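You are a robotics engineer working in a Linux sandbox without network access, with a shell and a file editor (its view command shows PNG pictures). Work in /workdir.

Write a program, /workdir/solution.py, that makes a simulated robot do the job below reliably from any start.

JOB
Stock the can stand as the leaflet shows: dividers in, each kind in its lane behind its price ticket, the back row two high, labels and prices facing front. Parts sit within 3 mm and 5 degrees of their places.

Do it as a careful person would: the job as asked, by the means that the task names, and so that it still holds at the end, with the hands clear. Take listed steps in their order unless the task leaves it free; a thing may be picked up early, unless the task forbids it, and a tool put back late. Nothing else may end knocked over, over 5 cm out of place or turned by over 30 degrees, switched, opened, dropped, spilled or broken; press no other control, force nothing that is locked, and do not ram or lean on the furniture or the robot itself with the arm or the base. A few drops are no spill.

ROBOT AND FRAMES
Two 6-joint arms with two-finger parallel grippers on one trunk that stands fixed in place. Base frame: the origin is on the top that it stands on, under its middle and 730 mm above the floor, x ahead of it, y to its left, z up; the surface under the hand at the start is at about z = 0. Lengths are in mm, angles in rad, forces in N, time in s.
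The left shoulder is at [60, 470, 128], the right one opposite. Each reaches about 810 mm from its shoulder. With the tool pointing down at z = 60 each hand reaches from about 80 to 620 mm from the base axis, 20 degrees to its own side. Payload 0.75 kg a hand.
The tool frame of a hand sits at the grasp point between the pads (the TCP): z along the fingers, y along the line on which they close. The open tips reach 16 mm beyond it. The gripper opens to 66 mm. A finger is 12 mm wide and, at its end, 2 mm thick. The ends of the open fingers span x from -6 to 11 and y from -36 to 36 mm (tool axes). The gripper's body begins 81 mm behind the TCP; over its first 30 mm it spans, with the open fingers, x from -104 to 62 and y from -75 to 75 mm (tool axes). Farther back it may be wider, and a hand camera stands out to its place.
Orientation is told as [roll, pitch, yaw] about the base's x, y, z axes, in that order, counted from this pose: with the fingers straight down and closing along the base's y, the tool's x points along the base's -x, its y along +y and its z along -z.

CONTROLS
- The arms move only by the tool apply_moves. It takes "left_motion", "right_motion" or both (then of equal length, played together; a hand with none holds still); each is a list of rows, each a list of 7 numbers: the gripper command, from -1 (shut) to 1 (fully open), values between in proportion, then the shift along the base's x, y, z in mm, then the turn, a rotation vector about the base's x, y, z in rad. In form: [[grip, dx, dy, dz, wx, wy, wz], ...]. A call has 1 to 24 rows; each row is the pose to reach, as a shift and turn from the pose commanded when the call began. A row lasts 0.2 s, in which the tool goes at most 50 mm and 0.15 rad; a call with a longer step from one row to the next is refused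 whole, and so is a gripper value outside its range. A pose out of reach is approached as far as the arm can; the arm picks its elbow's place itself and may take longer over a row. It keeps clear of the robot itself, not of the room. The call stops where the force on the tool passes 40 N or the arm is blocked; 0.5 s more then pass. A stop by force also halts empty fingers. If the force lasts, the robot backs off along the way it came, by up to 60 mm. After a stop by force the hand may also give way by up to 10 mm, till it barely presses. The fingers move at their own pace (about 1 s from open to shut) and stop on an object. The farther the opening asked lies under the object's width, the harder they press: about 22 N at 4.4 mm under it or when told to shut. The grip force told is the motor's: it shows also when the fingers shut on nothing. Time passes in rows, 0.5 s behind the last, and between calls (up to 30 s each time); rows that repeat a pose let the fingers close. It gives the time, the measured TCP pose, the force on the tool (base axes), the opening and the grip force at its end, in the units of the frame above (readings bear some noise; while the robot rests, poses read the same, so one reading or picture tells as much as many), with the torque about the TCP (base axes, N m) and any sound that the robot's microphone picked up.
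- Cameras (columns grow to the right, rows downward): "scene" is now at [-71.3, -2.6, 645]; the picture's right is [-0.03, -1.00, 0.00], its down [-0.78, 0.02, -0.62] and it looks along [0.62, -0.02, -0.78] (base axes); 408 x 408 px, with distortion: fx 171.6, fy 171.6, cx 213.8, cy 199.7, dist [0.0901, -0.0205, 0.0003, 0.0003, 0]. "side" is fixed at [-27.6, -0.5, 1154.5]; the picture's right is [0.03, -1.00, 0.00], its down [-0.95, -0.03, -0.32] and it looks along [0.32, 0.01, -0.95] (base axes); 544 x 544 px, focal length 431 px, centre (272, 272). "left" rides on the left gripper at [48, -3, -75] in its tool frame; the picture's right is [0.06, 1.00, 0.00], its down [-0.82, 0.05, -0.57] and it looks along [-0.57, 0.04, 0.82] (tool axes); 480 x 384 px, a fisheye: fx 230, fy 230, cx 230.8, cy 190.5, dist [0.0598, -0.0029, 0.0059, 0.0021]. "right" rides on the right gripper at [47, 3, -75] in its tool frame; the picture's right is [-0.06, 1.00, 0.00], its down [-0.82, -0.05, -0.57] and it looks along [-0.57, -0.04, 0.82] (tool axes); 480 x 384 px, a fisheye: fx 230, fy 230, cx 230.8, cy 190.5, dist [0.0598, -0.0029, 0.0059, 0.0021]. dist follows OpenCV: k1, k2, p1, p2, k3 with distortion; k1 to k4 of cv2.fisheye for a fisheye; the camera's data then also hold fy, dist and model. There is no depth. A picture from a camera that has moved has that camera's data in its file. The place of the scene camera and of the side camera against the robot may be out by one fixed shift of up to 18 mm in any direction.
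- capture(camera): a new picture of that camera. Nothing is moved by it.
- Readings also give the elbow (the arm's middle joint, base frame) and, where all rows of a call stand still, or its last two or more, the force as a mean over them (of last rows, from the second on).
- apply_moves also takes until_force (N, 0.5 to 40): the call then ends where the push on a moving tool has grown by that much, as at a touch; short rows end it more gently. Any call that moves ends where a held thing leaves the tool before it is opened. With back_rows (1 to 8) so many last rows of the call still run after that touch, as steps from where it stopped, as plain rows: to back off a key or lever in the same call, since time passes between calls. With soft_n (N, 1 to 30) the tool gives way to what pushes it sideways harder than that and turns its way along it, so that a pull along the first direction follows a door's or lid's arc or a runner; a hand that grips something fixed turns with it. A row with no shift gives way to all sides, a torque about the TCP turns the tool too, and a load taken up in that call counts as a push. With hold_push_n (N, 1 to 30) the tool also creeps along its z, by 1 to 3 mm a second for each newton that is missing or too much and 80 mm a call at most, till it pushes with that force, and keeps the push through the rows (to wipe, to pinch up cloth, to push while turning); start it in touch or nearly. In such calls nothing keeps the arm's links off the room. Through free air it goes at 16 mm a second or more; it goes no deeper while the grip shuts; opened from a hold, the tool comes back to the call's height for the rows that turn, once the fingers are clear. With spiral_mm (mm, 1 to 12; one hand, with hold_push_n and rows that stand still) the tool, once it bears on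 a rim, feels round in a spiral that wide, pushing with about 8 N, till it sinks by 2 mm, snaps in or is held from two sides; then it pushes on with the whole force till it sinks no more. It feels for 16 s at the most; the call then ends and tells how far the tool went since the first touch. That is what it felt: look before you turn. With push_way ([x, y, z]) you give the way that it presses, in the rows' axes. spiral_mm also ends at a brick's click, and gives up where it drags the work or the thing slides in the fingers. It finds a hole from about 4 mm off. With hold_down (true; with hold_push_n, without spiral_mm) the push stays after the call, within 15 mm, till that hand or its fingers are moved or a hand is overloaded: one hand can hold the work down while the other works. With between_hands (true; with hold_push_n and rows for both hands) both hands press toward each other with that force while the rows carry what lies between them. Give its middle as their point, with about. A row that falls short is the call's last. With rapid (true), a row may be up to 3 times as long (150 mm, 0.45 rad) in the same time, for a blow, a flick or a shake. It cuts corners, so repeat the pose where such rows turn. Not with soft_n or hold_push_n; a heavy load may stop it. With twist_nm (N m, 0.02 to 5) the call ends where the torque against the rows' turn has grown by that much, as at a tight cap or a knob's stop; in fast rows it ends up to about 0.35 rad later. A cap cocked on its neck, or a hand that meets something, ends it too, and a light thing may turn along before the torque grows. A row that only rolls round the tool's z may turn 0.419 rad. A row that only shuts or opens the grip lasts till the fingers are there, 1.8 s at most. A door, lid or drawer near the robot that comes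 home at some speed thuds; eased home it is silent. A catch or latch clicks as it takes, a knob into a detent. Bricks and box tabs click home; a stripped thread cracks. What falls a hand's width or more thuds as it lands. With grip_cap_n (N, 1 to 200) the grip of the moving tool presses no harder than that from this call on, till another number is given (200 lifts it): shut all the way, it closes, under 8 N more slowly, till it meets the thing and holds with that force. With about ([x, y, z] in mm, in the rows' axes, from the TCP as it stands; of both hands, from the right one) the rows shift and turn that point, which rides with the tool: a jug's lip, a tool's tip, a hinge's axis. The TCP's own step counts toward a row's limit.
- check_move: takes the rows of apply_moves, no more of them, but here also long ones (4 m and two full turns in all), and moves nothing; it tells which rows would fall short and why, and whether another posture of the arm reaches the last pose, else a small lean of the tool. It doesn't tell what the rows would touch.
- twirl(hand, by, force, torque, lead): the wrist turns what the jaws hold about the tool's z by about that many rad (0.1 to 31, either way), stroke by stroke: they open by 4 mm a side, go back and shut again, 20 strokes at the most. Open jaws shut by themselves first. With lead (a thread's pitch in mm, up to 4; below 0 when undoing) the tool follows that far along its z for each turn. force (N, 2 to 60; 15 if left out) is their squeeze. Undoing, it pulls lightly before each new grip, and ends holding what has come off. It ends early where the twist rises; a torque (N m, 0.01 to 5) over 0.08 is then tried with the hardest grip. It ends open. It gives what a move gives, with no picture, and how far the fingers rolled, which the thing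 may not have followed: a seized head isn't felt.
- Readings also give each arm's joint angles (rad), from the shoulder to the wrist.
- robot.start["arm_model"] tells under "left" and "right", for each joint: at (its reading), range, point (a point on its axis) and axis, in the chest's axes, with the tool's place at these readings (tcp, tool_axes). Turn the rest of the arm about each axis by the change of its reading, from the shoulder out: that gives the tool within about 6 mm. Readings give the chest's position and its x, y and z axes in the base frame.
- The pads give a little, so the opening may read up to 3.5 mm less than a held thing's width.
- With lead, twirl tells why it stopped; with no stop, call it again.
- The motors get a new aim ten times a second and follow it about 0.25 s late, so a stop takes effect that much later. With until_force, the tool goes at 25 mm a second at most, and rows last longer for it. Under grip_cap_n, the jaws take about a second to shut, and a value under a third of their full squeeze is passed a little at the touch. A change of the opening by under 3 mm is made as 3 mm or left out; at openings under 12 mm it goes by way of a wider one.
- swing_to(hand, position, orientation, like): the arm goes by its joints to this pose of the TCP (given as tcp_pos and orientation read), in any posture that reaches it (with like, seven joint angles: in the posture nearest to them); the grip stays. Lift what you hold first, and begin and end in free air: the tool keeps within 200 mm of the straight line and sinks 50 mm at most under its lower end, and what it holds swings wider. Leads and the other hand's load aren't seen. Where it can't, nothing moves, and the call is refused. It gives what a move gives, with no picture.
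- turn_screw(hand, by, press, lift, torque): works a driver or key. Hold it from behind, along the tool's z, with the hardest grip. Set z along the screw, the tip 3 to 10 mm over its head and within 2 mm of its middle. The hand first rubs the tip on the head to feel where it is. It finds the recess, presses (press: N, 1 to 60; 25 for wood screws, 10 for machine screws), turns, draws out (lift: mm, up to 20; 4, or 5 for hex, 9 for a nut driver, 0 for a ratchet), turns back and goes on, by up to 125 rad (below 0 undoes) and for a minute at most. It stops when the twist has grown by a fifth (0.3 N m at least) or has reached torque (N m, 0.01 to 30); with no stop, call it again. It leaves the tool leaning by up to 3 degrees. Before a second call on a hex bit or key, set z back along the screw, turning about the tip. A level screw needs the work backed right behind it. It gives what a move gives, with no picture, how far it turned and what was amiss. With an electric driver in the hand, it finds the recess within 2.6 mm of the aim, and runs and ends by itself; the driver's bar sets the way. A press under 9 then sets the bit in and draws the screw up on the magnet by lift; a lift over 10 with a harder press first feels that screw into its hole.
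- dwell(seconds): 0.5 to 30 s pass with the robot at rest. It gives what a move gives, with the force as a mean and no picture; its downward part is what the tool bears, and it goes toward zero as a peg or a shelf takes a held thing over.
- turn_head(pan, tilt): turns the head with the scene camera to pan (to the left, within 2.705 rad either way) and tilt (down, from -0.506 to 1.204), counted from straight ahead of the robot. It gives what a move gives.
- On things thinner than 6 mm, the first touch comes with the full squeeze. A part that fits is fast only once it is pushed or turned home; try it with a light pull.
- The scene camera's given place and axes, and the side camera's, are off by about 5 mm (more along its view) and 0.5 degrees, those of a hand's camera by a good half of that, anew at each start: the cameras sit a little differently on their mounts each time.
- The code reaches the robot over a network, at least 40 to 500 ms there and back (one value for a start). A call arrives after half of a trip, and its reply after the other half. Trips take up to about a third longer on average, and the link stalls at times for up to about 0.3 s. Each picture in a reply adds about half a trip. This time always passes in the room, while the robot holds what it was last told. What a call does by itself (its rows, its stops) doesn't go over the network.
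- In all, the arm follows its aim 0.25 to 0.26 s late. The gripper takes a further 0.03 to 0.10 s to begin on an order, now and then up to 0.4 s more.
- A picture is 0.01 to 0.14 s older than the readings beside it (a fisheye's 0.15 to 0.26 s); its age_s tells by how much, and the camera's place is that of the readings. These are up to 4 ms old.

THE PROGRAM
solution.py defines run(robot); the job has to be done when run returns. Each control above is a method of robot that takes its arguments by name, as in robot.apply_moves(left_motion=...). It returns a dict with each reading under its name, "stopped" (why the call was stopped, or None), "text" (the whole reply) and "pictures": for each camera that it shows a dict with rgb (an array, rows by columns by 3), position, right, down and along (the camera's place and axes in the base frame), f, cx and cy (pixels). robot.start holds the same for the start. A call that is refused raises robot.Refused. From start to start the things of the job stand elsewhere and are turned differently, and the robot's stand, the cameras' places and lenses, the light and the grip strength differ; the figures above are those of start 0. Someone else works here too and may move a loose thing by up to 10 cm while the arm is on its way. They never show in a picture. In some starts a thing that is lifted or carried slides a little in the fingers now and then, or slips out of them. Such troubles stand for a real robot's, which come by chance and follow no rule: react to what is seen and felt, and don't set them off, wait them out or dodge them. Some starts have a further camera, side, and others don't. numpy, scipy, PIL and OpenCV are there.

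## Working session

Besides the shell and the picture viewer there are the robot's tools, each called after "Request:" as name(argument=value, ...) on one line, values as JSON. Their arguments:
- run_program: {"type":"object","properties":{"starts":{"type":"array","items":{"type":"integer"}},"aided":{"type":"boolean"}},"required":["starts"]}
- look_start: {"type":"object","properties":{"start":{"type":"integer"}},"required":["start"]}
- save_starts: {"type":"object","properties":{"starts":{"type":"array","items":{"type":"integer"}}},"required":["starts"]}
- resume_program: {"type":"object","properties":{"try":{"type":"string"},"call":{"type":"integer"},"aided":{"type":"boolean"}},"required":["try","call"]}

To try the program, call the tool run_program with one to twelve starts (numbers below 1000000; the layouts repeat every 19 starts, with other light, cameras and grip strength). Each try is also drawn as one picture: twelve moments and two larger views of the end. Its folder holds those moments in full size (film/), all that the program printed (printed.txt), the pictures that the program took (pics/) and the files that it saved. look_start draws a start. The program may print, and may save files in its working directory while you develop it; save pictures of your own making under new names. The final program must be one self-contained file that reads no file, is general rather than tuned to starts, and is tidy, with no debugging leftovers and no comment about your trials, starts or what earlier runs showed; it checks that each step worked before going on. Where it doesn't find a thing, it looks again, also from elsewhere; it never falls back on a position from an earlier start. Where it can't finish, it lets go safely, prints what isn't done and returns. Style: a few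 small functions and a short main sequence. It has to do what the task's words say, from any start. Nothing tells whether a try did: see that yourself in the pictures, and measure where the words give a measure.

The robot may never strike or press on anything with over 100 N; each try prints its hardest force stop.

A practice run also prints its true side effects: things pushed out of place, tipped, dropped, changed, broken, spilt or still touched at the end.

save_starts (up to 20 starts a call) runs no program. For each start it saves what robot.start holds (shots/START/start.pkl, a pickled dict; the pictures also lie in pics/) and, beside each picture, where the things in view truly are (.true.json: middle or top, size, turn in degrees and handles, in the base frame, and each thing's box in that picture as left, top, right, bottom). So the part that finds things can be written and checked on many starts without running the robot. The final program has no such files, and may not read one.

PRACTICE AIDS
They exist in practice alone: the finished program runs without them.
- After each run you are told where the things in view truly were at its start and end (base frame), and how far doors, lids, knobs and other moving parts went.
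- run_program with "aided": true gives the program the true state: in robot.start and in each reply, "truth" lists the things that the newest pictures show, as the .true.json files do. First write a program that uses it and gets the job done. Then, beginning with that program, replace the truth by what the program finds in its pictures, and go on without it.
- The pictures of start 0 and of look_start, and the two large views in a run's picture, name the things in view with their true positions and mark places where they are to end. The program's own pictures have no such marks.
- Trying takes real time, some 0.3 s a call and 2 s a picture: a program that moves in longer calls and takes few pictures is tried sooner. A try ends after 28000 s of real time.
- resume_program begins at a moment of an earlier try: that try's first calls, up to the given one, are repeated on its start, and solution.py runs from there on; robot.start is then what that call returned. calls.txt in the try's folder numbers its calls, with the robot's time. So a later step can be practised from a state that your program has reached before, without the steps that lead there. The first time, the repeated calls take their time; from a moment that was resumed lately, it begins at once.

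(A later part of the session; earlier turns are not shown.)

```bash
cd /workdir && cat src/10_geometry.py src/20_shapes.py src/30_vision.py
```

```text
"""Stocks the can stand: dividers, price tickets, back row, front row, top row.

All places are given in the stand's frame: the origin is on the table under the middle of the
stand's front, x points to its back, y to the robot's left, z up. A part's frame has its origin
in the middle of its foot and lies parallel to the stand's when the part is in its place.
"""
import collections
import functools
import itertools

import cv2
import numpy as np
from scipy.linalg import block_diag
from scipy.spatial import ConvexHull
from scipy.spatial.transform import Rotation

DEG = np.pi / 180


# ---------------------------------------------------------------- poses

def pose(shift=(0, 0, 0), turn=(0, 0, 0)):
    """A 4 x 4 pose from a shift and a rotation vector."""
    T = np.eye(4)
    T[:3, :3] = cv2.Rodrigues(np.array(turn, float))[0]
    T[:3, 3] = shift
    return T


def flat(x, y, z=0.0, yaw=0.0):
    return pose((x, y, z), (0, 0, yaw))


def frame(origin, axes):
    """The pose with this origin and these (rounded) axes."""
    u, _, v = np.linalg.svd(np.array(axes, float).T)
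    T = pose(origin)
    T[:3, :3] = u @ v
    return T


def inv(T):
    back = np.eye(4)
    back[:3, :3] = T[:3, :3].T
    back[:3, 3] = -T[:3, :3].T @ T[:3, 3]
    return back


def carry(T, points):
    return np.asarray(points, float) @ T[:3, :3].T + T[:3, 3]


def six(T):
    """A pose as shift and rotation vector."""
    return np.concatenate([T[:3, 3], Rotation.from_matrix(T[:3, :3]).as_rotvec()])


def gap(A, B):
    """The shift and turn that lead from pose A to pose B, in the outer frame's axes."""
    return np.concatenate([B[:3, 3] - A[:3, 3], six(B @ inv(A))[3:]])


def moved(T, step):
    """Pose T shifted, and turned about its own origin, in the outer frame's axes."""
    step = np.concatenate([step, np.zeros(6 - len(step))])
    return pose(T[:3, 3] + step[:3], step[3:]) @ pose(-T[:3, 3]) @ T


def yaw_of(T):
    return np.arctan2(T[1, 0] - T[0, 1], T[0, 0] + T[1, 1])


def wrap(angle):
    return (angle + np.pi) % (2 * np.pi) - np.pi


def doubt(shift, turn, about=np.eye(4)):
    """Covariance of a pose from deviations (mm, degrees) along the axes of the frame 'about'."""
    R = about[:3, :3]
    lever = np.block([[R, np.cross(about[:3, 3], R.T).T], [np.zeros((3, 3)), R]])
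    sigma = np.concatenate([np.broadcast_to(shift, 3), np.broadcast_to(turn, 3) * DEG])
    return lever @ np.diag(sigma ** 2) @ lever.T


DOWN = np.diag([-1.0, 1.0, -1.0, 1.0])


def hand_pose(point, heading, tilt):
    """Fingertips at a point, pointing down and tilted toward the heading; they close across it."""
    return flat(*point, heading) @ pose(turn=(0, -tilt, 0)) @ DOWN



def heading_of(tips):
    return np.arctan2(tips[1, 1], tips[0, 1]) - np.pi / 2


def raised(T, height):
    return moved(T, (0, 0, height))


def between(A, B, pace):
    """Poses on the straight way from A to B, about 'pace' mm apart."""
    step = gap(A, B)
    count = int(max(np.linalg.norm(step[:3]) / pace, np.linalg.norm(step[3:]) / 0.12)) + 1
    return [moved(A, step * (i + 1) / count) for i in range(count)]

# ---------------------------------------------------------------- shapes of the things

PITCH, LIP_BACK, RAIL_FRONT, RAIL_BACK, WALL_FRONT, WALL_BACK = 68.2, 20.3, 82.4, 100.3, 162.6, 174.9
LIP_TOP, FRONT_FLOOR, RAIL_TOP, BACK_FLOOR, WALL_TOP = 27.1, 17.4, 60.6, 52.9, 100.1
INNER, OUTER, TICKET_SLOT = 132.7, 142.0, 10.2
CAN_RADIUS, CAN_HEIGHT, TICKET_HEIGHT = 26.5, 88.0, 40.0
LABEL_RADIUS, LABEL_LOW, LABEL_HIGH = 26.1, 4.1, 83.6
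TURNS = np.arange(-180, 180) * DEG
DIVIDER_SIDE = [(-70, 0), (70, 0), (70, 90), (24.5, 90), (-70, 40)]


class Shape:
    """Convex solids, and sample points on the edges that a camera sees of them."""

    def __init__(self, name=""):
        self.name, self.solids, self.lifted, self.plain, self.vivid = name, [], self, False, False
        self.samples, self.shell, self.core = np.zeros((0, 3, 3)), np.zeros((0, 3)), np.zeros((0, 3))

    def solid(self, corners, step=9.0):
        hull = ConvexHull(np.array(corners, float))
        self.solids.append(np.unique(hull.equations.round(6), axis=0))
        for i, j in {tuple(sorted(pair)) for face in hull.simplices for pair in itertools.combinations(face, 2)}:
            a, b = hull.points[[i, j]]
            self.shell = np.concatenate([self.shell, np.linspace(a, b, int(np.linalg.norm(b - a) / step) + 2)])
        self.shell = self.shell[np.unique((self.shell / 3).round(), axis=0, return_index=True)[1]]
        self.middle = (self.shell.min(0) + self.shell.max(0)) / 2
        self.radius = np.linalg.norm(self.shell - self.middle, axis=1).max()

    def prism(self, side, y0, y1):
        self.solid([(x, y, z) for x, z in side for y in (y0, y1)])

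    def box(self, x0, x1, y0, y1, top):
        self.prism([(x0, 0), (x1, 0), (x1, top), (x0, top)], y0, y1)

    def line(self, *corners, dark=(0, 0, 0), step=4.0, weight=1):
        """Adds edges; 'dark' points to their darker side where that is known."""
        for a, b in itertools.pairwise(np.array(corners, float)):
            length = np.linalg.norm(b - a)
            shares = np.linspace(0, 1, max(1, int(length / step)) + 2)[1:-1]
            rows = [(a + share * (b - a), (b - a) / length * step * weight, dark) for share in shares]
            self.samples = np.concatenate([self.samples, rows])

    def edges(self, eye):
        """The samples (point, step along the edge, darker side) in view; a plain shape shows only its outline."""
        points = self.samples[:, 0]
        return self.samples[~self.hides(eye, points + self.plain * (points - eye), -0.1 if self.plain else -0.3)]

    def skin(self, eye):
        """Points at which the shape shows its colour."""
        return self.core

    def distance(self, points):
        """About how far the points lie outside the shape; negative within it."""
        return np.min([(planes[:, :3] @ points.T + planes[:, 3:]).max(0) for planes in self.solids], 0)

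    def hides(self, eye, points, grow):
        """Which points lie behind or within the shape, grown by some mm, as seen from the eye."""
        hit, rays, to_middle = np.zeros(len(points), bool), points - eye, self.middle - eye
        share = np.clip(rays @ to_middle / (rays ** 2).sum(1), 0, 1)
        near = ((share[:, None] * rays - to_middle) ** 2).sum(1) < (self.radius + 3) ** 2
        for planes in self.solids if near.any() else []:
            rate = planes[:, :3] @ rays[near].T
            rate[np.abs(rate) < 1e-9] = 1e-9
            reach = (grow - planes[:, 3] - planes[:, :3] @ eye)[:, None] / rate
            enter = np.where(rate < 0, reach, 0).max(0, initial=0)
            hit[near] |= enter < np.where(rate > 0, reach, 1).min(0, initial=1)
        return hit


class CanShape(Shape):
    """A can: its outline depends on where it is seen from, and its label's ends are told by their vivid side."""

    def __init__(self):
        super().__init__("can")
        self.solid(np.concatenate([self.ring(TURNS[::24], z, CAN_RADIUS)[:, 0] for z in (0, CAN_HEIGHT)]), 30.0)
        self.heart, self.girth, self.vivid = (0, 0, 55), 27.0, True

    @staticmethod
    def ring(angles, z, radius=LABEL_RADIUS, label=0):
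        c, s, z, o = np.broadcast_arrays(np.cos(angles), np.sin(angles), z, 0.0)
        return np.array([radius * c, radius * s, z, -2 * s, 2 * c, o, o, o, o + label]).T.reshape(-1, 3, 3)

    def skin(self, eye):
        half = np.arccos(min(1.0, 1.5 * CAN_RADIUS / np.hypot(eye[0], eye[1])))
        turns = np.arctan2(eye[1], eye[0]) + np.arange(-half, half, 0.15)
        return np.concatenate([self.ring(turns, z)[:, 0] for z in (40, 59, 63, 79)])

    def edges(self, eye):
        facing = np.arctan2(eye[1], eye[0])
        half = np.arccos(min(1.0, CAN_RADIUS / np.hypot(eye[0], eye[1])))
        turns = np.linspace(-np.pi, np.pi, 80, endpoint=False)
        front = np.abs(turns) < half - 0.15
        parts = [self.ring(facing + turns[front], z, label=side) for z, side in ((LABEL_LOW, 1), (LABEL_HIGH, -1))]
        rim = np.abs(turns) > half if eye[2] > CAN_HEIGHT else front
        parts.append(self.ring(facing + turns[rim], CAN_HEIGHT - 0.5, CAN_RADIUS))
        for side in (-half, half) if half > 0.3 else ():
            parts.append(self.ring(facing + side, np.arange(7, 80, 3.0)))
            parts[-1][:, 1] = (0, 0, 3)
        return np.concatenate(parts)


def stand_shape():
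    shape = Shape()
    shape.box(0, LIP_BACK, -INNER, INNER, LIP_TOP)
    shape.box(WALL_FRONT, WALL_BACK, -INNER, INNER, WALL_TOP)
    for x, z in (0, 0), (0, LIP_TOP), (LIP_BACK, LIP_TOP), (WALL_FRONT, WALL_TOP), (WALL_BACK, WALL_TOP):
        shape.line((x, -INNER, z), (x, INNER, z))
    front = [(LIP_BACK, FRONT_FLOOR), (RAIL_FRONT, FRONT_FLOOR), (RAIL_FRONT, RAIL_TOP), (RAIL_BACK, RAIL_TOP)]
    back = [(RAIL_BACK, BACK_FLOOR), (WALL_FRONT, BACK_FLOOR)]
    for lane in range(4):
        middle = (1.5 - lane) * PITCH
        right, left = middle - PITCH / 2 + 3.35, middle + PITCH / 2 - 3.35
        for (x0, top), (x1, _) in front[:2], front[2:], back:
            shape.box(x0, x1, right, left, top)
        for x, z in front[1:] + back[1:]:
            shape.line((x, right, z), (x, left, z))
        for y, slot in (right, -int(lane < 3)), (left, int(lane > 0)):
            for steps in front, back:
                shape.line(*[(x, y, z) for x, z in steps], dark=(0, slot, 0))
        for side in -1, 1:
            x, y = TICKET_SLOT + 1.8 * side, middle + 25.9 * side
            shape.line((x, middle - 25.9, LIP_TOP), (x, middle + 25.9, LIP_TOP), dark=(-side, 0, 0))
            shape.line((TICKET_SLOT - 2, y, LIP_TOP), (TICKET_SLOT + 2, y, LIP_TOP), dark=(0, -side, 0))
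    wall = [(0.3, 0), (WALL_BACK, 0), (WALL_BACK, WALL_TOP), (129.5, WALL_TOP), (0.3, 45.6)]
    inside = [(WALL_FRONT, BACK_FLOOR), (WALL_FRONT, WALL_TOP)] + wall[3:] + [(0.3, LIP_TOP)]
    for side in -1, 1:
        shape.prism(wall, side * INNER, side * OUTER)
        shape.line(*[(x, side * OUTER, z) for x, z in wall + wall[:1]])
        shape.line(*[(x, side * INNER, z) for x, z in inside])
    return shape


def divider_shape():
    shape = Shape("divider")
    shape.prism(DIVIDER_SIDE, -3, 3)
    shape.core = np.array([(x, 0, z) for x in range(-60, 61, 12) for z in range(30, min(86, 71 + x // 2), 10)], float)
    shape.heart, shape.girth = (0, 0, 60), 4.0
    for y in -3, 3:
        shape.line(*[(x, y, z) for x, z in [(45, 0)] + DIVIDER_SIDE[1:] + [(-70, 0), (-45, 0)]], step=2.5)
    for x, z in DIVIDER_SIDE[0], DIVIDER_SIDE[2]:
        shape.line((x, -2, z), (x, 2, z), step=1.0, weight=4)
    return shape


def ticket_shape(hidden=13):
    """A ticket whose foot is hidden in a slot; 'lifted' is the same without that."""
    shape = Shape("ticket")
    shape.box(-1.5, 1.5, -25, 25, TICKET_HEIGHT)
    shape.core = np.array([(0, y, z) for y in range(-22, 23, 4) for z in range(18, 39, 5)], float)
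    shape.heart, shape.girth = (0, 0, 30), 6.0
    for x in -1.5, 1.5:
        shape.line((x, -25, hidden), (x, -25, TICKET_HEIGHT), (x, 25, TICKET_HEIGHT), (x, 25, hidden), step=2.0)
    for y, z in itertools.product((-25, 25), [TICKET_HEIGHT] if hidden else [0, TICKET_HEIGHT]):
        shape.line((-1, y, z), (1, y, z), step=0.6, weight=5 if hidden else 12)
    if hidden:
        shape.lifted, shape.plain = ticket_shape(0), True
    return shape


@functools.cache
def finger_shape(opening):
    """Both fingers in the fingertips' frame: z along them, y as they close, x toward the camera."""
    shape = Shape()
    wedge = [(x, y, 0) for x in (-4.8, 4.8) for y in (0, 2.3)]
    wedge += [(x, y, z) for x, z, outer in ((15.5, -53, 25), (9, -69, 30), (-30, -69, 30)) for y in (6.7, outer)]
    root = [(15, -53), (23, -59), (25, -67), (21, -77), (17, -100), (-31, -100), (-31, -69)]
    for side in -1, 1:
        put = np.diag([1.0, side, 1.0, 1.0]) @ pose((0, opening / 2, 0))
        shape.solid(carry(put, wedge))
        shape.solid(carry(put, [(x, y, z) for x, z in root for y in (6.5, 33)]))
        shape.line(*carry(put, [(-30, 6.9, -68.7), (-4.8, -0.1, 0), (4.8, -0.1, 0)]), step=1.5)
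        shape.line(*carry(put, [(4.8, 2.3, 0), (12.9, 19.25, -39.75)]), step=1.5)
    shape.edges = lambda eye: shape.samples
    return shape


def body_shape():
    """The gripper's body and its camera, in the fingertips' frame."""
    shape = Shape()
    for xs, ys, zs in ((-107, 59), (-75, 75), (-96, -130)), ((30, 60), (-24, 24), (-83, -130)):
        shape.solid(list(itertools.product(xs, ys, zs)), 25.0)
    return shape


def hand_points(opening):
    return np.concatenate([finger_shape(opening).shell, BODY.shell])


def bounds_shape():
    """Room that the hands keep out of: the leaflets behind the work and the neighbouring job on its left."""
    shape = Shape()
    for foot, y0, y1 in (198, -200, 200), (222, 270, 800):
        shape.solid([(foot + x, y, z) for x, z in ((0, 0), (210, 420), (210, 0)) for y in (y0, y1)], 500.0)
    shape.solid([(x, y, z) for x in (-80, 180) for y, z in ((540, 0), (540, 145), (620, 215), (800, 215), (800, 0))], 500.0)
    return shape


BODY, BOUNDS = body_shape(), bounds_shape()
STAND, DIVIDER, TICKET, CAN = stand_shape(), divider_shape(), ticket_shape(), CanShape()


# ---------------------------------------------------------------- fitting shapes to pictures

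class View:
    """A picture, its lens, its camera's pose, and the things known to stand in the way."""

    def __init__(self, picture):
        self.rgb = picture["rgb"]
        self.told = frame(picture["position"], [picture["right"], picture["down"], picture["along"]])
        self.pose = self.told
        self.fisheye = picture.get("model") == "fisheye"
        self.dist = np.concatenate([picture.get("dist", []), np.zeros(4)])
        self.focal = np.array([picture["f"], picture.get("fy", picture["f"])])
        self.centre = np.array([picture["cx"], picture["cy"]]) - 0.5
        smooth = cv2.GaussianBlur(self.rgb.astype(np.float32), (0, 0), 0.7)
        self.hsv = cv2.split(cv2.cvtColor(smooth / 255, cv2.COLOR_RGB2HSV))
        log = np.log(smooth + 40)
        red, green, blue = log.transpose(2, 0, 1)
        self.tones = np.dstack([log.mean(2), 0.7 * (red - green), 0.7 * (blue - (red + green) / 2)])
        self.in_hand, self.around, self.edge_maps = [], [], {}

    def pixels(self, T, points):
        """Where points of the frame T show."""
        local = (inv(self.pose) @ T).astype(np.float32)
        x, y, z = local[:3, :3] @ np.float32(points).reshape(-1, 3).T + local[:3, 3:]
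        off, k = np.sqrt(x * x + y * y) + 1e-6, self.dist.tolist()
        t = np.arctan2(off, z) if self.fisheye else np.minimum(off / np.maximum(z, 1e-3), 1.9)
        tt = t * t
        bent = t / off * (1 + tt * (k[0] + tt * (k[1] + self.fisheye * tt * (k[2] + tt * k[3]))))
        return (np.stack([x * bent, y * bent], -1) * self.focal + self.centre).reshape(*np.shape(points)[:-1], 2)

    def inside(self, uv):
        framed = np.all((uv > 4) & (uv < np.array(self.rgb.shape[1::-1]) - 5), -1)
        return framed & (np.linalg.norm(uv - self.centre, axis=-1) < (250 if self.fisheye else 999))

    def eye(self, T):
        return (inv(T) @ self.pose)[:3, 3]

    def shows(self, T, points, but=None):
        """Which points of the frame T are in the picture and not hidden by anything known."""
        seen = self.inside(self.pixels(T, points))
        blocks = self.around + [(key, shape, self.pose @ P, grow) for key, shape, P, grow in self.in_hand]
        for key, shape, P, grow in blocks:
            if key is not but:
                seen[seen] = ~shape.hides(self.eye(P), carry(inv(P) @ T, points[seen]), grow)
        return seen

    def edge_map(self, blur):
        """Strength of the edges across each of eight directions, less its local level."""
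        if blur not in self.edge_maps:
            gx, gy = (cv2.Sobel(self.tones, cv2.CV_32F, i, 1 - i, scale=1 / 8) for i in (1, 0))
            maps = []
            for c, s in [(float(np.cos(a)), float(np.sin(a))) for a in np.arange(8) * np.pi / 8]:
                across, along = ((gx * c + gy * s) ** 2).sum(2), ((gy * c - gx * s) ** 2).sum(2)
                strength = np.maximum(across - 2 * along, 0) / (across + 0.03 ** 2)
                maps.append(cv2.GaussianBlur(strength, (0, 0), blur) - cv2.GaussianBlur(strength, (0, 0), 3 * blur + 1))
            self.edge_maps[blur] = np.array(maps)
        return self.edge_maps[blur]


def sample(image, uv):
    uv = uv.astype(np.float32)
    return cv2.remap(image, uv[..., 0], uv[..., 1], cv2.INTER_LINEAR, borderMode=cv2.BORDER_REPLICATE)


def outline(view, shape, T, but):
    """The shape's visible edge samples: points, pixels, unit normals, darker side, weight."""
    samples = shape.edges(view.eye(T))
    points, along, dark = samples[view.shows(T, samples[:, 0], but)].transpose(1, 0, 2)
    uv = view.pixels(T, points)
    tangent = (view.pixels(T, points + 0.1 * along) - uv) * 10
    length = np.linalg.norm(tangent, axis=1) + 1e-9
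    normal = tangent[:, ::-1] * (-1, 1) / length[:, None]
    darker = np.sign(((view.pixels(T, points + dark) - uv) * normal).sum(1).round(3))
    return points, uv, normal, darker, np.minimum(length / 4, 1)


def edge_peaks(view, uv, normal, darker, reach, vivid):
    """Offsets, strengths and darker sides of the picture's edges along each normal."""
    steps = np.arange(-reach - 2, reach + 3.0)
    line = uv[:, None] + steps[:, None] * normal[:, None]
    profile = sum(sample(view.tones, line + k * normal[:, None, ::-1] * (1, -1)) for k in (-1.5, 0, 1.5)) / 3
    slope = (profile[:, 2:] - profile[:, :-2]) / 2
    depth = np.hypot(profile[..., 1], profile[..., 2]) if vivid else -profile[..., 0]
    signed = np.maximum(darker[:, None] * (depth[:, 2:] - depth[:, :-2]) / 2, 0)
    rise = np.where(darker[:, None] == 0, np.linalg.norm(slope, axis=2), signed)
    a, b, c = rise[:, :-2], rise[:, 1:-1], rise[:, 2:]
    peak = (b > a) & (b >= c)
    offset = steps[2:-2] + peak * 0.5 * (a - c) / np.minimum(a - 2 * b + c, -1e-9)
    return offset, peak * b ** 2 / (b ** 2 + 0.03 ** 2), -np.tanh(slope[:, 1:-1, 0] / 0.15)


class Fit:
    """A shape's pose in a picture, the share of its outline found there, and how firmly that fixes it."""

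    def __init__(self, T, support=0.0, amount=0.0, firmness=np.zeros((6, 6))):
        self.pose, self.support, self.amount, self.firmness = T, support, amount, firmness


def refine(view, shape, start, prior, spread, but, reaches):
    """Draws the shape's outline onto the nearest edges of the picture, weighed against the prior pose.

    Bright things look a little larger than they are; that glow is fitted as a seventh unknown.
    """
    T, pull = start, block_diag(np.linalg.inv(spread), 1 / 0.4 ** 2)
    for reach in reaches:
        points, uv, normal, darker, weight = outline(view, shape, T, but)
        if len(points) < 8:
            return Fit(start)
        offset, strength, glow = edge_peaks(view, uv, normal, darker, reach, shape.vivid)
        flow = np.stack([((view.pixels(T @ pose(e[:3], e[3:]), points) - uv) * normal).sum(1) / e.sum()
                         for e in np.diag([0.2] * 3 + [0.002] * 3)], 1)
        away, step = np.append(six(inv(prior) @ T), -0.15), np.append(np.zeros(6), 0.15)
        for width in np.geomspace(reach / 2, max(reach / 6, 0.6), 6):
            match = strength * np.exp(-0.5 * ((offset - glow * step[6] - (flow @ step[:6])[:, None]) / width) ** 2)
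            found = match.sum(1) + 1e-9
            trust = weight * found / (found + 0.15) / (2 * width) ** 2
            rows = np.column_stack([flow, (match * glow).sum(1) / found])
            normals = rows.T @ (rows * trust[:, None])
            step = np.linalg.solve(normals + pull, rows.T @ (trust * (match * offset).sum(1) / found) - pull @ away)
        T = T @ pose(step[:3], step[3:6])
    firmness = normals[:6, :6] - np.outer(normals[6, :6], normals[6, :6]) / (normals + pull)[6, 6]
    return Fit(T, np.minimum(found, 1) @ weight / weight.sum(), weight.sum(), firmness)


def edge_scores(view, shape, T, steps, but, blur):
    """How well the shape's outline meets edges after each of many small steps (shift, turn) from T."""
    points, _, normal, _, weight = outline(view, shape, T, but)
    if weight.sum() < 4:
        return np.zeros(len(steps))
    some = np.searchsorted(np.cumsum(weight), np.linspace(0.01, 0.99, min(90, len(points))) * weight.sum())
    way = np.round(np.arctan2(normal[some, 1], normal[some, 0]) * 8 / np.pi).astype(int) % 8
    turns = Rotation.from_rotvec(steps[:, 3:]).as_matrix()
    uv = view.pixels(T, points[some] @ turns.transpose(0, 2, 1) + steps[:, None, :3])
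    u, v = np.clip(uv.round().astype(int), 0, np.array(view.rgb.shape[1::-1]) - 1).transpose(2, 0, 1)
    return view.edge_map(blur)[way, v, u].mean(1)


def locate(view, shape, prior, spread, but=None, draws=0):
    """The best fit of a shape near a prior pose; with draws, that many poses of the spread are tried first."""
    starts = [prior]
    if draws:
        steps = np.random.default_rng(0).multivariate_normal(np.zeros(6), spread, draws)
        best = np.argsort(-edge_scores(view, shape, prior, steps, but, 2.0 if view.fisheye else 1.0))[:6]
        starts += [prior @ pose(step[:3], step[3:]) for step in steps[best]]
    reaches = (8, 4, 3) if view.fisheye else (3, 2)
    fits = [refine(view, shape, start, prior, spread, but, reaches) for start in starts]
    return max(fits, key=lambda fit: fit.support - 0.002 * oddness(prior, fit.pose, spread))


def relocate(view, shape, prior, spread, wide, but, good=0.55):
    """Fits a shape near its prior pose; where that is not good, also much farther from it."""
    fit = locate(view, shape, prior, spread, but, draws=600)
    if fit.support < good:
        far = locate(view, shape, prior, wide, but, draws=6000)
        if far.support > max(0.42, fit.support + 0.1):
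            return far
    return fit


def oddness(prior, T, spread):
    away = six(inv(prior) @ T)
    return away @ np.linalg.solve(spread, away)
```

```bash
cd /workdir && cat src/35_finding.py && cut -c1-200 src/36_inks.py && cat src/37_labels.py
```

```text
# ---------------------------------------------------------------- finding the parts

HUES = {"red": (-14, 14, 0.4), "yellow": (39, 64, 0.55), "green": (78, 140, 0.36), "blue": (198, 240, 0.25)}


def tinted(view, colour):
    """Which pixels of the picture have this colour."""
    hue, saturation, value = view.hsv
    if colour == "white":
        return (saturation < 0.2) & (value > 0.2)
    low, high, least = HUES[colour]
    return ((hue - low) % 360 < high - low) & (saturation > least) & (value > 0.07)


def tint_counts(view, shape, colour, T, but=None):
    """At how many of its visible points a thing at T shows this colour, and how many are visible."""
    points = shape.skin(view.eye(T))
    u, v = view.pixels(T, points[view.shows(T, points, but)]).round().astype(int).T
    return np.array([tinted(view, colour)[v, u].sum(), len(u)])


def coloured_cells(views, shape, colour, rest):
    """The cells of the table over which the pictures agree in showing this colour."""
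    hearts = np.mgrid[-260:380:6, -640:560:6, 0:1].reshape(3, -1).T + (0, 0, carry(rest, shape.heart)[2])
    hearts, yes, no = hearts[BOUNDS.distance(hearts) > 15], 0, 0
    for view in views:
        off = cv2.distanceTransform(np.uint8(~tinted(view, colour)), cv2.DIST_L2, 3)
        distance = np.linalg.norm(hearts - view.pose[:3, 3], axis=1)
        seen = view.shows(np.eye(4), hearts) & (distance < 480)
        near = sample(off, view.pixels(np.eye(4), hearts)[None])[0] * distance / view.focal[0] < shape.girth
        yes, no = yes + (seen & near), no + (seen & ~near)
    return np.unique((hearts[(yes >= 2) & (3 * no <= yes), :2] / 30).round(), axis=0) * 30


def rough_poses(views, shape, colour, rest, yaws):
    """Poses, best first, at which a thing that rests like this meets the edges of the pictures."""
    turns = [0.0] if len(yaws) == 1 else np.arange(-6, 7, 3) * DEG
    steps = np.array([(x, y, 0, 0, 0, w) for x in range(-15, 16, 3) for y in range(-15, 16, 3) for w in turns])
    found = []
    for cell, yaw in itertools.product(coloured_cells(views, shape, colour, rest), yaws):
        T = flat(*cell, 0, yaw) @ pose(-carry(rest, shape.heart) * (1, 1, 0)) @ rest
        own = (steps.reshape(-1, 3) @ T[:3, :3]).reshape(-1, 6)
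        scores = np.mean([edge_scores(view, shape, T, own, None, 2.0) for view in nearest(views, T, 3)], 0)
        found.append((scores.max(), moved(T, steps[scores.argmax()])))
    return [T for score, T in sorted(found, key=lambda one: -one[0]) if score > 0.015]


def nearest(views, T, count):
    """The pictures taken nearest to a place from the robot's side of it."""
    return sorted(views, key=lambda view: np.linalg.norm(view.pose[:2, 3] + (110, 0) - T[:2, 3]))[:count]


def judge(views, shape, colour, T):
    """Fits a thing near T in the pictures: its pose, and how well outline and colour bear it out."""
    upright = pose(turn=six(inv(T))[3:])
    spread = doubt((2.5, 2.5, 1.0), (0.5, 0.5, 0.1 if shape is CAN else 2.5), upright)
    fits = [locate(view, shape, T, spread) for view in views]
    firmness = sum(fit.firmness for fit in fits) + np.linalg.inv(spread)
    step = np.linalg.solve(firmness, sum(fit.firmness @ six(inv(T) @ fit.pose) for fit in fits))
    T = T @ pose(step[:3], step[3:])
    fits = [locate(view, shape, T, spread / 25) for view in views]
    support = sum(fit.support * fit.amount for fit in fits) / (sum(fit.amount for fit in fits) + 10)
    hits, count = sum(tint_counts(view, shape, colour, T) for view in views)
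    return support * min(1.0, hits / (count + 5) / 0.6), T


class Part:
    def __init__(self, shape, colour, T):
        self.shape, self.colour, self.pose, self.placed = shape, colour, T, False

    def __str__(self):
        return f"{self.colour} {self.shape.name}"


def overlaps(views, shape, T):
    """Whether a thing at T would lie within something that the pictures are known to show."""
    points = carry(T, shape.shell * 0.8 + 0.2 * np.array(shape.heart))
    return any(other.distance(carry(inv(P), points)).min() < (0 if other is STAND else 5) for _, other, P, _ in views[0].around)


def find_parts(views, wanted, rests, hints):
    """Up to so many parts of each shape and colour; the surest come first and hide what is behind them."""
    hints = hints + [(shape, colour, T) for (shape, colour), count in wanted.items() if count
                     for rest, yaws in rests(shape) for T in spaced(rough_poses(views, shape, colour, rest, yaws), 8 + 5 * count)]
    parts, wanted = [], dict(wanted)
    for least in 0.5, 0.42, 0.36:
        hints = [hint for hint in hints if wanted[hint[:2]] and not overlaps(views, hint[0], hint[2])]
        judged = [(*judge(nearest(views, T, 4), shape, colour, T), shape, colour) for shape, colour, T in hints]
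        for score, T, shape, colour in sorted(judged, key=lambda one: -one[0]):
            if score > least and wanted[shape, colour] and not overlaps(views, shape, T):
                parts.append(Part(shape, colour, T))
                parts[-1].score = score
                wanted[shape, colour] -= 1
                for view in views:
                    view.around = view.around + [(parts[-1], shape, T, 1.0)]
    return parts


def spaced(poses, count):
    """The first poses of a list that lie apart from each other."""
    kept = []
    for T in poses:
        if len(kept) < count and all(np.linalg.norm(T[:3, 3] - U[:3, 3]) > 9 for U in kept):
            kept.append(T)
    return kept


def standing(shape):
    """How a part stands in its tray or rack: its pose over the origin, and the turns to try."""
    return [(flat(0, 0, 4), [0.0])] if shape is CAN else [(flat(0, 0, 7), np.arange(-45, 46, 15) * DEG)]

LABELS = {
    "red": (
        "111111111111111111111111111111111111111112247887677776566667777777777779877752111221111111111111111111111111122111111112",
        "001245666666666678888841111111111111111112343343334333333333332344454455555566422221122211123434433333333333111111111111",
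        "111245555556676777666631111111111111111111111111111111111111111111111112111111111110000000002554433322211111111111111111",
    ),
    "yellow": (
        "433333333333333223332333333333333333333344443223333333333333333333333333332334333333333333333333344444444567777777865544",
        "223455566667777778999974333333333333333333321122111110001220011111111111220123333333333333332222222222211111111111111122",
        "122356674333488887776653333333233322222112245666666666554445555555666655556665555555545544456775333224434555566777543221",
    ),
    "green": (
        "111111111011111111111111000111111111111111114677666665556665555555665555555532222222222222222221111111110000000000101111",
        "001367777511111111111111111111111111111111355545555555545443234444433443343332100000000000012221111111222333333332111111",
        "001258831111111111111111111111111232322222222211122233333332222332211111111000000000000000013554333223333443454698200000",
    ),
    "blue": (
        "211111111111111111111111111011111101111111112465467577669878876788778888789974222222222222211111111111111111111222222222",
        "112467777776663111111111111111111111111112455455566655666657776556566666555565322211222222224444445544444433333222211111",
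        "111257666556631111111111111110001111111223343444444444444333322210011111111122222222222222225897667777666654344554211111",
    ),
}


# ---------------------------------------------------------------- reading which way a can's label faces

BANDS = (68, 77), (46, 55), (22, 34)
BLANK_BAND = 60, 64


def label_bands(view, T, but):
    """Brightness against the blank label, and its weight, by band and by degree around a can's front."""
    outward = -np.stack([np.cos(TURNS), np.sin(TURNS), 0 * TURNS], 1)
    levels, weights = [], []
    for low, high in BANDS + (BLANK_BAND,):
        points = outward * LABEL_RADIUS + np.linspace(low, high, 7)[:, None, None] * (0, 0, 1)
        sight = view.eye(T) - points[3]
        distance = np.linalg.norm(sight, axis=1)
        facing = np.maximum((sight * outward).sum(1) / distance - 0.2, 0)
        seen = view.shows(T, points[[0, -1]].reshape(-1, 3), but).reshape(2, -1).all(0)
        levels.append(sample(view.tones[..., 0], view.pixels(T, points)).mean(0))
        weights.append(seen * facing * (150 / distance) ** 2)
    return np.array(levels[:-1]) - levels[-1], np.array(weights[:-1]) * (weights[-1] > 0)


def label_turn(views, colour, T, but):
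    """By how much a can is turned beyond its pose T, and how well its label then matches."""
    ink = np.array([np.interp(TURNS, TURNS[::3], list(map(int, row)), period=2 * np.pi) for row in LABELS[colour]])
    turned = np.array([np.roll(ink, shift, 1) for shift in range(-180, 180)])
    both = seen = known = 1e-9
    for view in views:
        level, weight = label_bands(view, T, but)
        share = weight / (weight.sum(1, keepdims=True) + 1e-9)
        level = level - (level * share).sum(1, keepdims=True)
        model = turned - (turned * share).sum(2, keepdims=True)
        both, seen = both + (weight * level * model).sum((1, 2)), seen + (weight * (level ** 2 + 0.0002)).sum()
        known = known + (weight * (model ** 2 + 0.05)).sum((1, 2))
    match = both / np.sqrt(seen * known)
    return TURNS[match.argmax()], match.max()
```

```bash
cd /workdir && cat src/40_arm.py src/50_scene.py src/60_planning.py
```

```text
# ---------------------------------------------------------------- the arms

JOINTS = [0, 1, 3, 4, 5, 6]
FINGERTIPS = pose((3.4, 0, 15))
OPEN, SHUT, WRIST, STRETCH = 66.0, 0.0, 200.0, 601.0


class Trouble(Exception):
    """A step did not work."""


class Lost(Trouble):
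    """A part has left the hand."""


class Arm:
    """One arm. Its readings are corrected by offsets that the pictures of the stand teach."""

    def __init__(self, robot, name, state, own):
        self.robot, self.name, self.state, self.own = robot, name, state, own
        model = robot.start["arm_model"][name]
        chest = frame(robot.start["chest position"], robot.start["chest axes"])
        self.q = self.zero = np.array(model["at"])[JOINTS]
        self.limits = np.array(model["range"])[JOINTS].T
        self.points = carry(chest, np.array(model["point"])[JOINTS])
        axes = np.array(model["axis"])[JOINTS] @ chest[:3, :3].T
        self.axes = axes / np.linalg.norm(axes, axis=1, keepdims=True)
        self.tool = chest @ frame(model["tcp"], model["tool_axes"])
        self.side = 1 if name == "left" else -1
        self.slack, self.bias, self.ease = 0.1, np.eye(4), False
        self.grip, self.held, self.hold, self.parked = OPEN, None, None, False
        self.told_mount = inv(self.read(robot.start)) @ View(robot.start["pictures"][name]).told
        self.aim = self.q + self.trail(self.q)[0]
        self.mount = inv(FINGERTIPS) @ self.told_mount

    def chain(self, q):
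        """The TCP's pose in the base frame at these joint angles, and its Jacobian."""
        T, points, axes = np.eye(4), [], []
        for point, axis, turn in zip(self.points, self.axes, q - self.zero):
            points.append(carry(T, point))
            axes.append(T[:3, :3] @ axis)
            joint = pose(point, axis * turn)
            joint[:3, 3] -= joint[:3, :3] @ point
            T = T @ joint
        T = T @ self.tool
        return T, np.vstack([np.cross(axes, T[:3, 3] - points).T, np.transpose(axes)])

    def solve(self, T, q):
        """The joint angles near q that bring the TCP nearest to a pose in the base frame."""
        scale = np.array([1, 1, 1, 200, 200, 200])
        for _ in range(30):
            now, jacobian = self.chain(q)
            miss, jacobian = gap(now, T) * scale, jacobian * scale[:, None]
            if np.abs(miss).max() < 0.02:
                break
            step = np.linalg.solve(jacobian.T @ jacobian + 25 * np.eye(6), jacobian.T @ miss)
            q = np.clip(q + step * min(1, 0.4 / np.abs(step).max()), *self.limits)
            q[2] = max(q[2], 0.22)
        return q

    def read(self, reply):
        turn = Rotation.from_euler("xyz", reply[self.name + "_orientation"]).as_rotvec()
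        T = pose(reply[self.name + "_tcp_pos"], turn) @ DOWN
        self.q = self.solve(T, np.array(reply[self.name + "_joint angles"])[JOINTS])
        self.opening = round(reply[self.name + "_opening"], 1)
        return T

    def offsets(self, state):
        """The base's pose, the joints' offsets and the fingertips' pose on the TCP."""
        own = state[self.own]
        return flat(state[0], state[1], 0, state[2]), own[:6], FINGERTIPS @ pose(own[6:9], own[9:])

    def modelled(self, state):
        base, joints, tips = self.offsets(state)
        return base @ self.chain(self.q + joints)[0] @ tips

    @property
    def tips(self):
        """The fingertips' true pose."""
        return self.modelled(self.state) @ self.bias

    @property
    def shoulder(self):
        return carry(self.offsets(self.state)[0], self.points[1])

    def wrist(self, tips):
        """The line from the shoulder to the wrist when the fingertips are at this pose."""
        return carry(tips, (0, 0, -WRIST - FINGERTIPS[2, 3])) - self.shoulder

    def joints_along(self, path):
        """The joint readings at which the fingertips are at each pose of a path, short of a straight elbow."""
        base, joints, tips = self.offsets(self.state)
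        goals = [self.q]
        for T in path:
            wrist = self.wrist(T)
            T = moved(T, wrist * min(0.0, STRETCH / np.linalg.norm(wrist) - 1))
            goals.append(self.solve(inv(base) @ T @ inv(tips @ self.bias), goals[-1] + joints) - joints)
        return goals[1:]

    def trail(self, q):
        """How far each joint trails its aim because of the arm's weight, and because of friction."""
        _, upper, lower, twist, wrist, _ = -self.chain(q)[1][2] / 500
        load = bool(self.held and self.held.shape is CAN)
        shoulder = 13.4 * lower + 18.7 * wrist - (31.5 + 3.1 * load) * upper - 3
        weight = 0, shoulder, -(8.6 + 4.3 * load) * lower - 4 * wrist, 12.3 * twist, 9.8 * wrist, 0
        friction = 2.7, max(6, 12 + (16.9 + 2.4 * load) * upper - 13.9 * lower), 7.7, 3.6, 4.5, 3.5
        return np.array([weight, friction]) / 1000

    def drive(self, goals, free=True):
        """Takes the joints through their goals; what they miss by corrects later moves, if the hand is 'free'."""
        q, lead, aims = self.q, self.aim - self.q - self.trail(self.q)[0], []
        for goal in goals:
            weight, friction = self.trail(goal)
            share = np.clip((np.abs(goal - q) - 0.0003) / (0.2 * friction), 0, 1)
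            q, lead = goal, lead + share * (np.sign(goal - q) * friction - lead)
            aims.append(q + weight + lead)
        self.command(aims + [aims[-1]] * 2 * self.ease + [q + weight + lead * (0, 1, 0, 0, 0, 0)] * self.ease)
        if free:
            self.aim = self.aim + 0.6 * np.clip(self.q - q, -self.slack, self.slack)
            self.slack = max(0.008, 0.7 * self.slack)

    def command(self, aims, rest=1):
        """Plays joint aims as rows."""
        poses = [self.chain(self.aim)[0]]
        for aim in aims:
            poses += between(poses[-1], self.chain(aim)[0], 48.0)
        poses += poses[-1:] * rest
        self.aim = aims[-1]
        for first in range(0, len(poses) - 1, 24):
            self.play([gap(poses[first], T) for T in poses[first + 1:first + 25]])

    def play(self, steps, **options):
        rows = [[self.grip / 33 - 1, *map(float, step)] for step in steps]
        reply = self.robot.apply_moves(**{self.name + "_motion": rows}, **options)
        self.read(reply)
        stopped = reply["stopped"] or ""
        if stopped:
            self.aim, self.slack = self.q + self.trail(self.q)[0], 0.1
        if self.held and (self.opening < 1.0 or "left the tool" in stopped):
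            raise Lost(f"the {self.held} has left the {self.name} hand")
        if stopped:
            raise Trouble(f"the {self.name} arm was {stopped}")

    def glide(self, *goals, pace=30.0, free=True):
        """Moves the fingertips through poses along straight lines, and slows down toward the last."""
        path = [self.tips]
        for goal in goals:
            path += between(path[-1], goal, pace)
        path.insert(-1, moved(path[-2], 0.7 * gap(path[-2], path[-1])))
        self.drive(self.joints_along(path[1:]), free)

    def dip(self, depth, free=True):
        """Lowers the hand a little with the shoulder alone, so that it does not slide on what it meets."""
        self.drive([self.q + (0, -depth / self.chain(self.q)[1][2, 1], 0, 0, 0, 0)], free)

    def fine_step(self, point, shift, turn=0.0, depth=0.0):
        """The joint step that shifts and turns a frame of the hand with the wrist, and lowers it with the shoulder."""
        base, joints, _ = self.offsets(self.state)
        tcp, jacobian = self.chain(self.q + joints)
        flow, axes = jacobian[:3].T @ base[:3, :3].T, jacobian[3:].T @ base[:3, :3].T
        flow = flow + np.cross(axes, (self.tips @ point - base @ tcp)[:3, 3])
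        level, shoulder = np.vstack([flow[:, :2].T, axes[:, 2]]), -depth / flow[1, 2]
        return np.array([0, shoulder, 0, *np.linalg.solve(level[:, 3:], [*shift, turn] - shoulder * level[:, 1])])

    def nudge(self, shift, turn, point):
        self.drive([self.q + self.fine_step(point, shift, turn)])

    def feel(self, shift, sway, depth):
        """Shifts and lowers the part in the hand, and meanwhile takes it slowly along a swaying path."""
        shares = np.minimum(1, np.arange(1, len(sway) + 1) / 9)
        steps = [self.fine_step(self.hold, share * shift + aside, depth=share * depth) for share, aside in zip(shares, sway)]
        self.drive([self.q + step for step in steps], free=False)

    def settle(self, goal, within, point=np.eye(4)):
        """Corrects until the frame 'point' of the hand is about that near (mm) to the goal, seen from above."""
        far = 0
        for _ in range(7):
            miss = gap(self.tips @ point, goal)
            far += np.linalg.norm(miss[:3]) > 7
            if far > 3:
                raise Trouble(f"the {self.name} hand does not get to where it is sent")
            if np.hypot(*miss[:2]) > 4.5 or abs(miss[2]) > 10 or np.hypot(*miss[3:5]) > 1.8 * DEG:
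                self.glide(goal @ inv(point), pace=12.0)
            elif abs(miss[2]) > 3.5:
                self.dip(-0.8 * miss[2])
            elif np.hypot(*miss[:2]) > within or abs(miss[5]) > within * DEG:
                self.nudge(0.85 * miss[:2], miss[5], point)
            else:
                return

    def set_grip(self, opening):
        if opening != self.grip:
            self.grip = opening
            self.command([self.aim], rest=2 + int(abs(opening - self.opening) / 13))

# ---------------------------------------------------------------- what is known of the scene

class Scene:
    """The robot, its calibration against the stand, and the parts as last seen."""

    def __init__(self, robot):
        self.robot, self.parts, self.missing = robot, [], []
        self.state = np.zeros(27)
        one_arm = [0.5 * DEG] * 3 + [3 * DEG, 2 * DEG, 3 * DEG] + [1.2] * 3 + [0.3 * DEG] * 3
        self.spread = np.diag(np.array([14, 14, 1.5 * DEG] + one_arm * 2) ** 2)
        self.left = Arm(robot, "left", self.state, slice(3, 15))
        self.right = Arm(robot, "right", self.state, slice(15, 27))
        self.arms = self.left, self.right

    def capture(self, camera):
        view = View(self.robot.capture(camera=camera)["pictures"][camera])
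        view.around = [(STAND, STAND, np.eye(4), 0.5)]
        view.around += [(part, part.shape, part.pose, 1.0) for part in self.resting()]
        for arm in self.arms:
            if arm.held and arm.name != camera:
                view.around += [(arm, finger_shape(arm.opening), arm.tips, 2.0), (arm, BODY, arm.tips, 0.0)]
                view.around.append((arm.held, arm.held.shape, arm.tips @ arm.hold, 2.0))
        return view

    def other(self, arm):
        return self.right if arm is self.left else self.left

    def forget(self, part):
        self.parts.remove(part)
        self.missing.append(part)

    def resting(self):
        return [part for part in self.parts if part is not self.left.held and part is not self.right.held]

    def clearance(self, points, but=None):
        """How far these points stay from the table and from all that stands on it."""
        least = points[:, 2].min()
        things = [(STAND, np.eye(4)), (BOUNDS, np.eye(4))]
        for shape, T in things + [(part.shape, part.pose) for part in self.resting() if part is not but]:
            near = ((points - carry(T, shape.middle)) ** 2).sum(1) < (shape.radius + 20) ** 2
            if near.any():
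                least = min(least, shape.distance(carry(inv(T), points[near])).min())
        return least

    def look(self, arm, draws=0):
        """A picture from a hand; what it shows of the stand corrects the arm's calibration."""
        view = self.capture(arm.name)
        arm.q = arm.solve(view.told @ inv(arm.told_mount), arm.q)
        view.pose = arm.modelled(self.state) @ arm.mount
        view.in_hand = [(arm, finger_shape(arm.opening), inv(arm.mount), 1.5)]
        if arm.held:
            view.in_hand.append((arm.held, arm.held.shape, inv(arm.mount) @ arm.hold, 2.0))
        self.calibrate(arm, view, draws)
        arm.bias = inv(arm.modelled(self.state)) @ view.pose @ inv(arm.mount)
        return view

    def calibrate(self, arm, view, draws):
        """One step of a Kalman filter: the stand's pose in the picture against the expected one."""
        back, steps = inv(arm.modelled(self.state)), 0.01 * np.sqrt(np.diag(self.spread))
        slope = np.stack([-six(arm.modelled(self.state + step) @ back) / step.sum() for step in np.diag(steps)], 1)
        spread = slope @ self.spread @ slope.T + doubt(0.7, 0.2, view.pose)
        view.fit = fit = locate(view, STAND, np.eye(4), spread, STAND, draws)
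        view.sure = fit.amount > 40 and fit.support > 0.42 and oddness(np.eye(4), fit.pose, spread) < 60
        if view.sure:
            gain = self.spread @ slope.T
            self.state += gain @ np.linalg.solve(spread, six(fit.pose))
            self.spread -= gain @ np.linalg.solve(spread + np.linalg.inv(fit.firmness + 1e-6 * np.eye(6)), gain.T)
            view.pose = inv(fit.pose) @ view.pose


def find_stand(scene):
    """Finds the stand in the head camera's picture, and so the robot's place in the stand's frame."""
    for pan, tilt in (0, 0.95), (0.3, 0.8), (-0.3, 0.8):
        scene.robot.turn_head(pan=pan, tilt=tilt)
        view = scene.capture("scene")
        grid = np.array([(x, y, 0, 0, 0, 0) for x in range(-120, 121, 5) for y in range(-120, 121, 5)], float)
        starts = []
        for y, yaw in itertools.product((-120, 120), np.arange(-24, 25, 4) * DEG):
            scores = edge_scores(view, STAND, flat(320, y, 0, yaw), grid, STAND, 1.0)
            starts.append((scores.max(), flat(320, y, 0, yaw) @ pose(grid[scores.argmax(), :3])))
        starts = [T for _, T in sorted(starts, key=lambda start: -start[0])[:6]]
        fits = [locate(view, STAND, T, doubt(8, (0.6, 0.6, 4)), STAND) for T in starts]
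        fit = max(fits, key=lambda fit: fit.support)
        if fit.support > 0.4:
            base = inv(flat(*fit.pose[:2, 3], 0, yaw_of(fit.pose)))
            scene.state[:3] = *base[:2, 3], yaw_of(base)
            scene.head = inv(fit.pose)
            return
    raise Trouble("the stand was not found")


def calibrate_arm(scene, arm):
    """Learns the camera's mount from the fingers, and the joints' offsets from views of the stand."""
    sure, side = 0, arm.side
    for x, y, z, heading, tilt in (0, 130, 190, 35, 5), (10, 150, 170, 85, 10), (-10, 70, 160, 5, 20), (-40, 150, 230, 50, 0):
        travel(scene, arm, hand_pose((x, side * y, z), -side * heading * DEG, tilt * DEG))
        if not sure:
            view = scene.capture(arm.name)
            view.pose, view.around = arm.mount, []
            fit = locate(view, finger_shape(arm.opening), np.eye(4), doubt(3.5, 0.3, arm.mount), draws=1500)
            if fit.support < 0.6:
                continue
            arm.mount = inv(fit.pose) @ arm.mount
        sure += scene.look(arm, draws=6000).sure
        if sure == 3:
            return
    raise Trouble(f"the {arm.name} hand's camera did not make out the stand")


# ---------------------------------------------------------------- planning

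class Handling:
    """How a kind of part is held, looked at and carried."""

    def __init__(self, spot, headings, tilts, width, opening, peek, cruise):
        self.grasps = [(hand_pose(spot, heading * DEG, tilt * DEG), tilt / 25 + max(0, abs(heading) - 60) / 60)
                       for heading in headings for tilt in tilts]
        self.width, self.opening, self.peek, self.cruise = width, opening, peek, cruise


HANDLING = {
    DIVIDER: Handling((9, 0, 64), [0], (20, 30, 40, 50), width=6, opening=18, peek=(60, 45, 55), cruise=70),
    TICKET: Handling((0, 0, 20), (-90, 90), (0, 10, 20), width=3, opening=20, peek=(15, 40, 45), cruise=65),
    CAN: Handling((0, 0, 63), range(-165, 181, 15), (0, 10, 20, 28, 35), width=53, opening=62, peek=(60, 0, 47), cruise=112),
}


def strain(arm, tips):
    """How awkward a pose is for the arm; infinite where it cannot take it."""
    wrist = arm.wrist(tips)
    roll = abs(wrap(heading_of(tips) - np.arctan2(wrist[1], wrist[0])))
    if np.linalg.norm(wrist) > 599 or np.hypot(*wrist[:2]) < 105 or roll > 145 * DEG:
        return np.inf
    return (max(0, np.linalg.norm(wrist) - 530) / 35) ** 2 + max(0, 160 - np.hypot(*wrist[:2])) / 30 + roll ** 2 / 6


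def grasp_costs(scene, arm, part, T):
    """The cost of each grasp of a part that rests at T."""
    handling, costs = HANDLING[part.shape], []
    for grasp, _ in handling.grasps:
        tips = T @ grasp
        cost = max(strain(arm, tips), strain(arm, raised(tips, max(15, handling.cruise - T[2, 3]))))
        if cost < np.inf:
            room = scene.clearance(carry(tips, hand_points(handling.opening)), part)
            cost += np.inf if room < 1.5 else max(0, 10 - room) ** 2 / 12
        costs.append(cost)
    return np.array(costs)


def stopovers(scene, part):
    """Free places where a part can be put down for a new grip or for the other hand."""
    if part.shape is CAN:
        places = [flat(x, y, 0, yaw * DEG) for x, y in ((-75, 0), (-75, 80), (-75, -80)) for yaw in range(-90, 91, 30)]
    else:
        places = [place for shape, _, place in layout() if shape is part.shape]
    others = [other for other in scene.parts if other is not part]
    room = 75 if part.shape is CAN else 20
    return [T for T in places if all(np.linalg.norm((other.pose - T)[:2, 3]) > room for other in others)]


def plan(scene, parts, goal):
    """The first leg of the easiest way to bring one of the parts to the goal: part, arm, grasp and target."""
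    own = np.array([cost for _, cost in HANDLING[parts[0].shape].grasps])
    taking = {(part, arm): own + grasp_costs(scene, arm, part, part.pose) for part in parts for arm in scene.arms}
    giving = {arm: grasp_costs(scene, arm, parts[0], goal) for arm in scene.arms}
    legs = [(costs + giving[arm], part, arm, goal) for (part, arm), costs in taking.items()]
    if min(leg[0].min() for leg in legs) > 7:
        for stop in stopovers(scene, parts[0]):
            there = {arm: grasp_costs(scene, arm, parts[0], stop) for arm in scene.arms}
            onward = 3 + min((own + there[arm] + giving[arm]).min() for arm in scene.arms)
            legs += [(costs + there[arm] + onward, part, arm, stop) for (part, arm), costs in taking.items()]
    costs, part, arm, target = min(legs, key=lambda leg: leg[0].min())
    if costs.min() == np.inf:
        raise Trouble(f"no hand can bring a {part} to its place")
    return part, arm, HANDLING[part.shape].grasps[costs.argmin()][0], target


def passable(scene, arm, corners):
    """Whether the hand and its load keep clear on a way, the more so the farther from its ends."""
    points = hand_points(OPEN if arm.grip == OPEN else arm.opening)
    if arm.held:
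        points = np.concatenate([points, carry(arm.hold, arm.held.shape.shell)])
    for T in [T for A, B in itertools.pairwise(corners) for T in between(A, B, 15.0)]:
        out = min(np.linalg.norm((T - end)[:2, 3]) for end in (corners[0], corners[-1]))
        low = carry(raised(T, -min(10, 0.3 * out)), points)
        if scene.clearance(low) < min(12, 2 + 0.15 * out) or low[:, 2].min() < min(45, out):
            return False
        if np.linalg.norm(arm.wrist(T)) > STRETCH + 8:
            return False
    return True


def route(scene, arm, goal):
    """Moves the hand to a pose by the lowest way that is clear."""
    arm.parked, start = False, arm.tips
    for height in min(start[2, 3], goal[2, 3]) + np.arange(0, 260, 12):
        corners = [raised(T, max(0, height - T[2, 3])) for T in (start, goal)]
        if abs(wrap(heading_of(goal) - heading_of(start))) > 90 * DEG or abs(heading_of(goal) - heading_of(start)) > np.pi:
            middle = (corners[0] + corners[1])[:3, 3] / 2
            outward = middle - arm.shoulder
            ahead = np.arctan2(outward[1], outward[0])
            heading = ahead + (wrap(heading_of(start) - ahead) + wrap(heading_of(goal) - ahead)) / 2
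            corners.insert(1, moved(corners[0], (*(middle - corners[0][:3, 3]), 0, 0, wrap(heading - heading_of(start)))))
        if passable(scene, arm, corners):
            ways = [T for T, before in zip(corners + [goal], [start] + corners) if not np.allclose(T, before)]
            return arm.glide(*ways or [goal])
    raise Trouble(f"the {arm.name} hand has no clear way")


def park(scene, arm):
    """Takes a hand up and back to its own side."""
    if not arm.parked:
        x, y, _ = arm.shoulder
        route(scene, arm, hand_pose((x + 190, y - arm.side * 110, 260), -arm.side * 20 * DEG, 0))
        arm.parked = True


def travel(scene, arm, goal):
    park(scene, scene.other(arm))
    route(scene, arm, goal)
```

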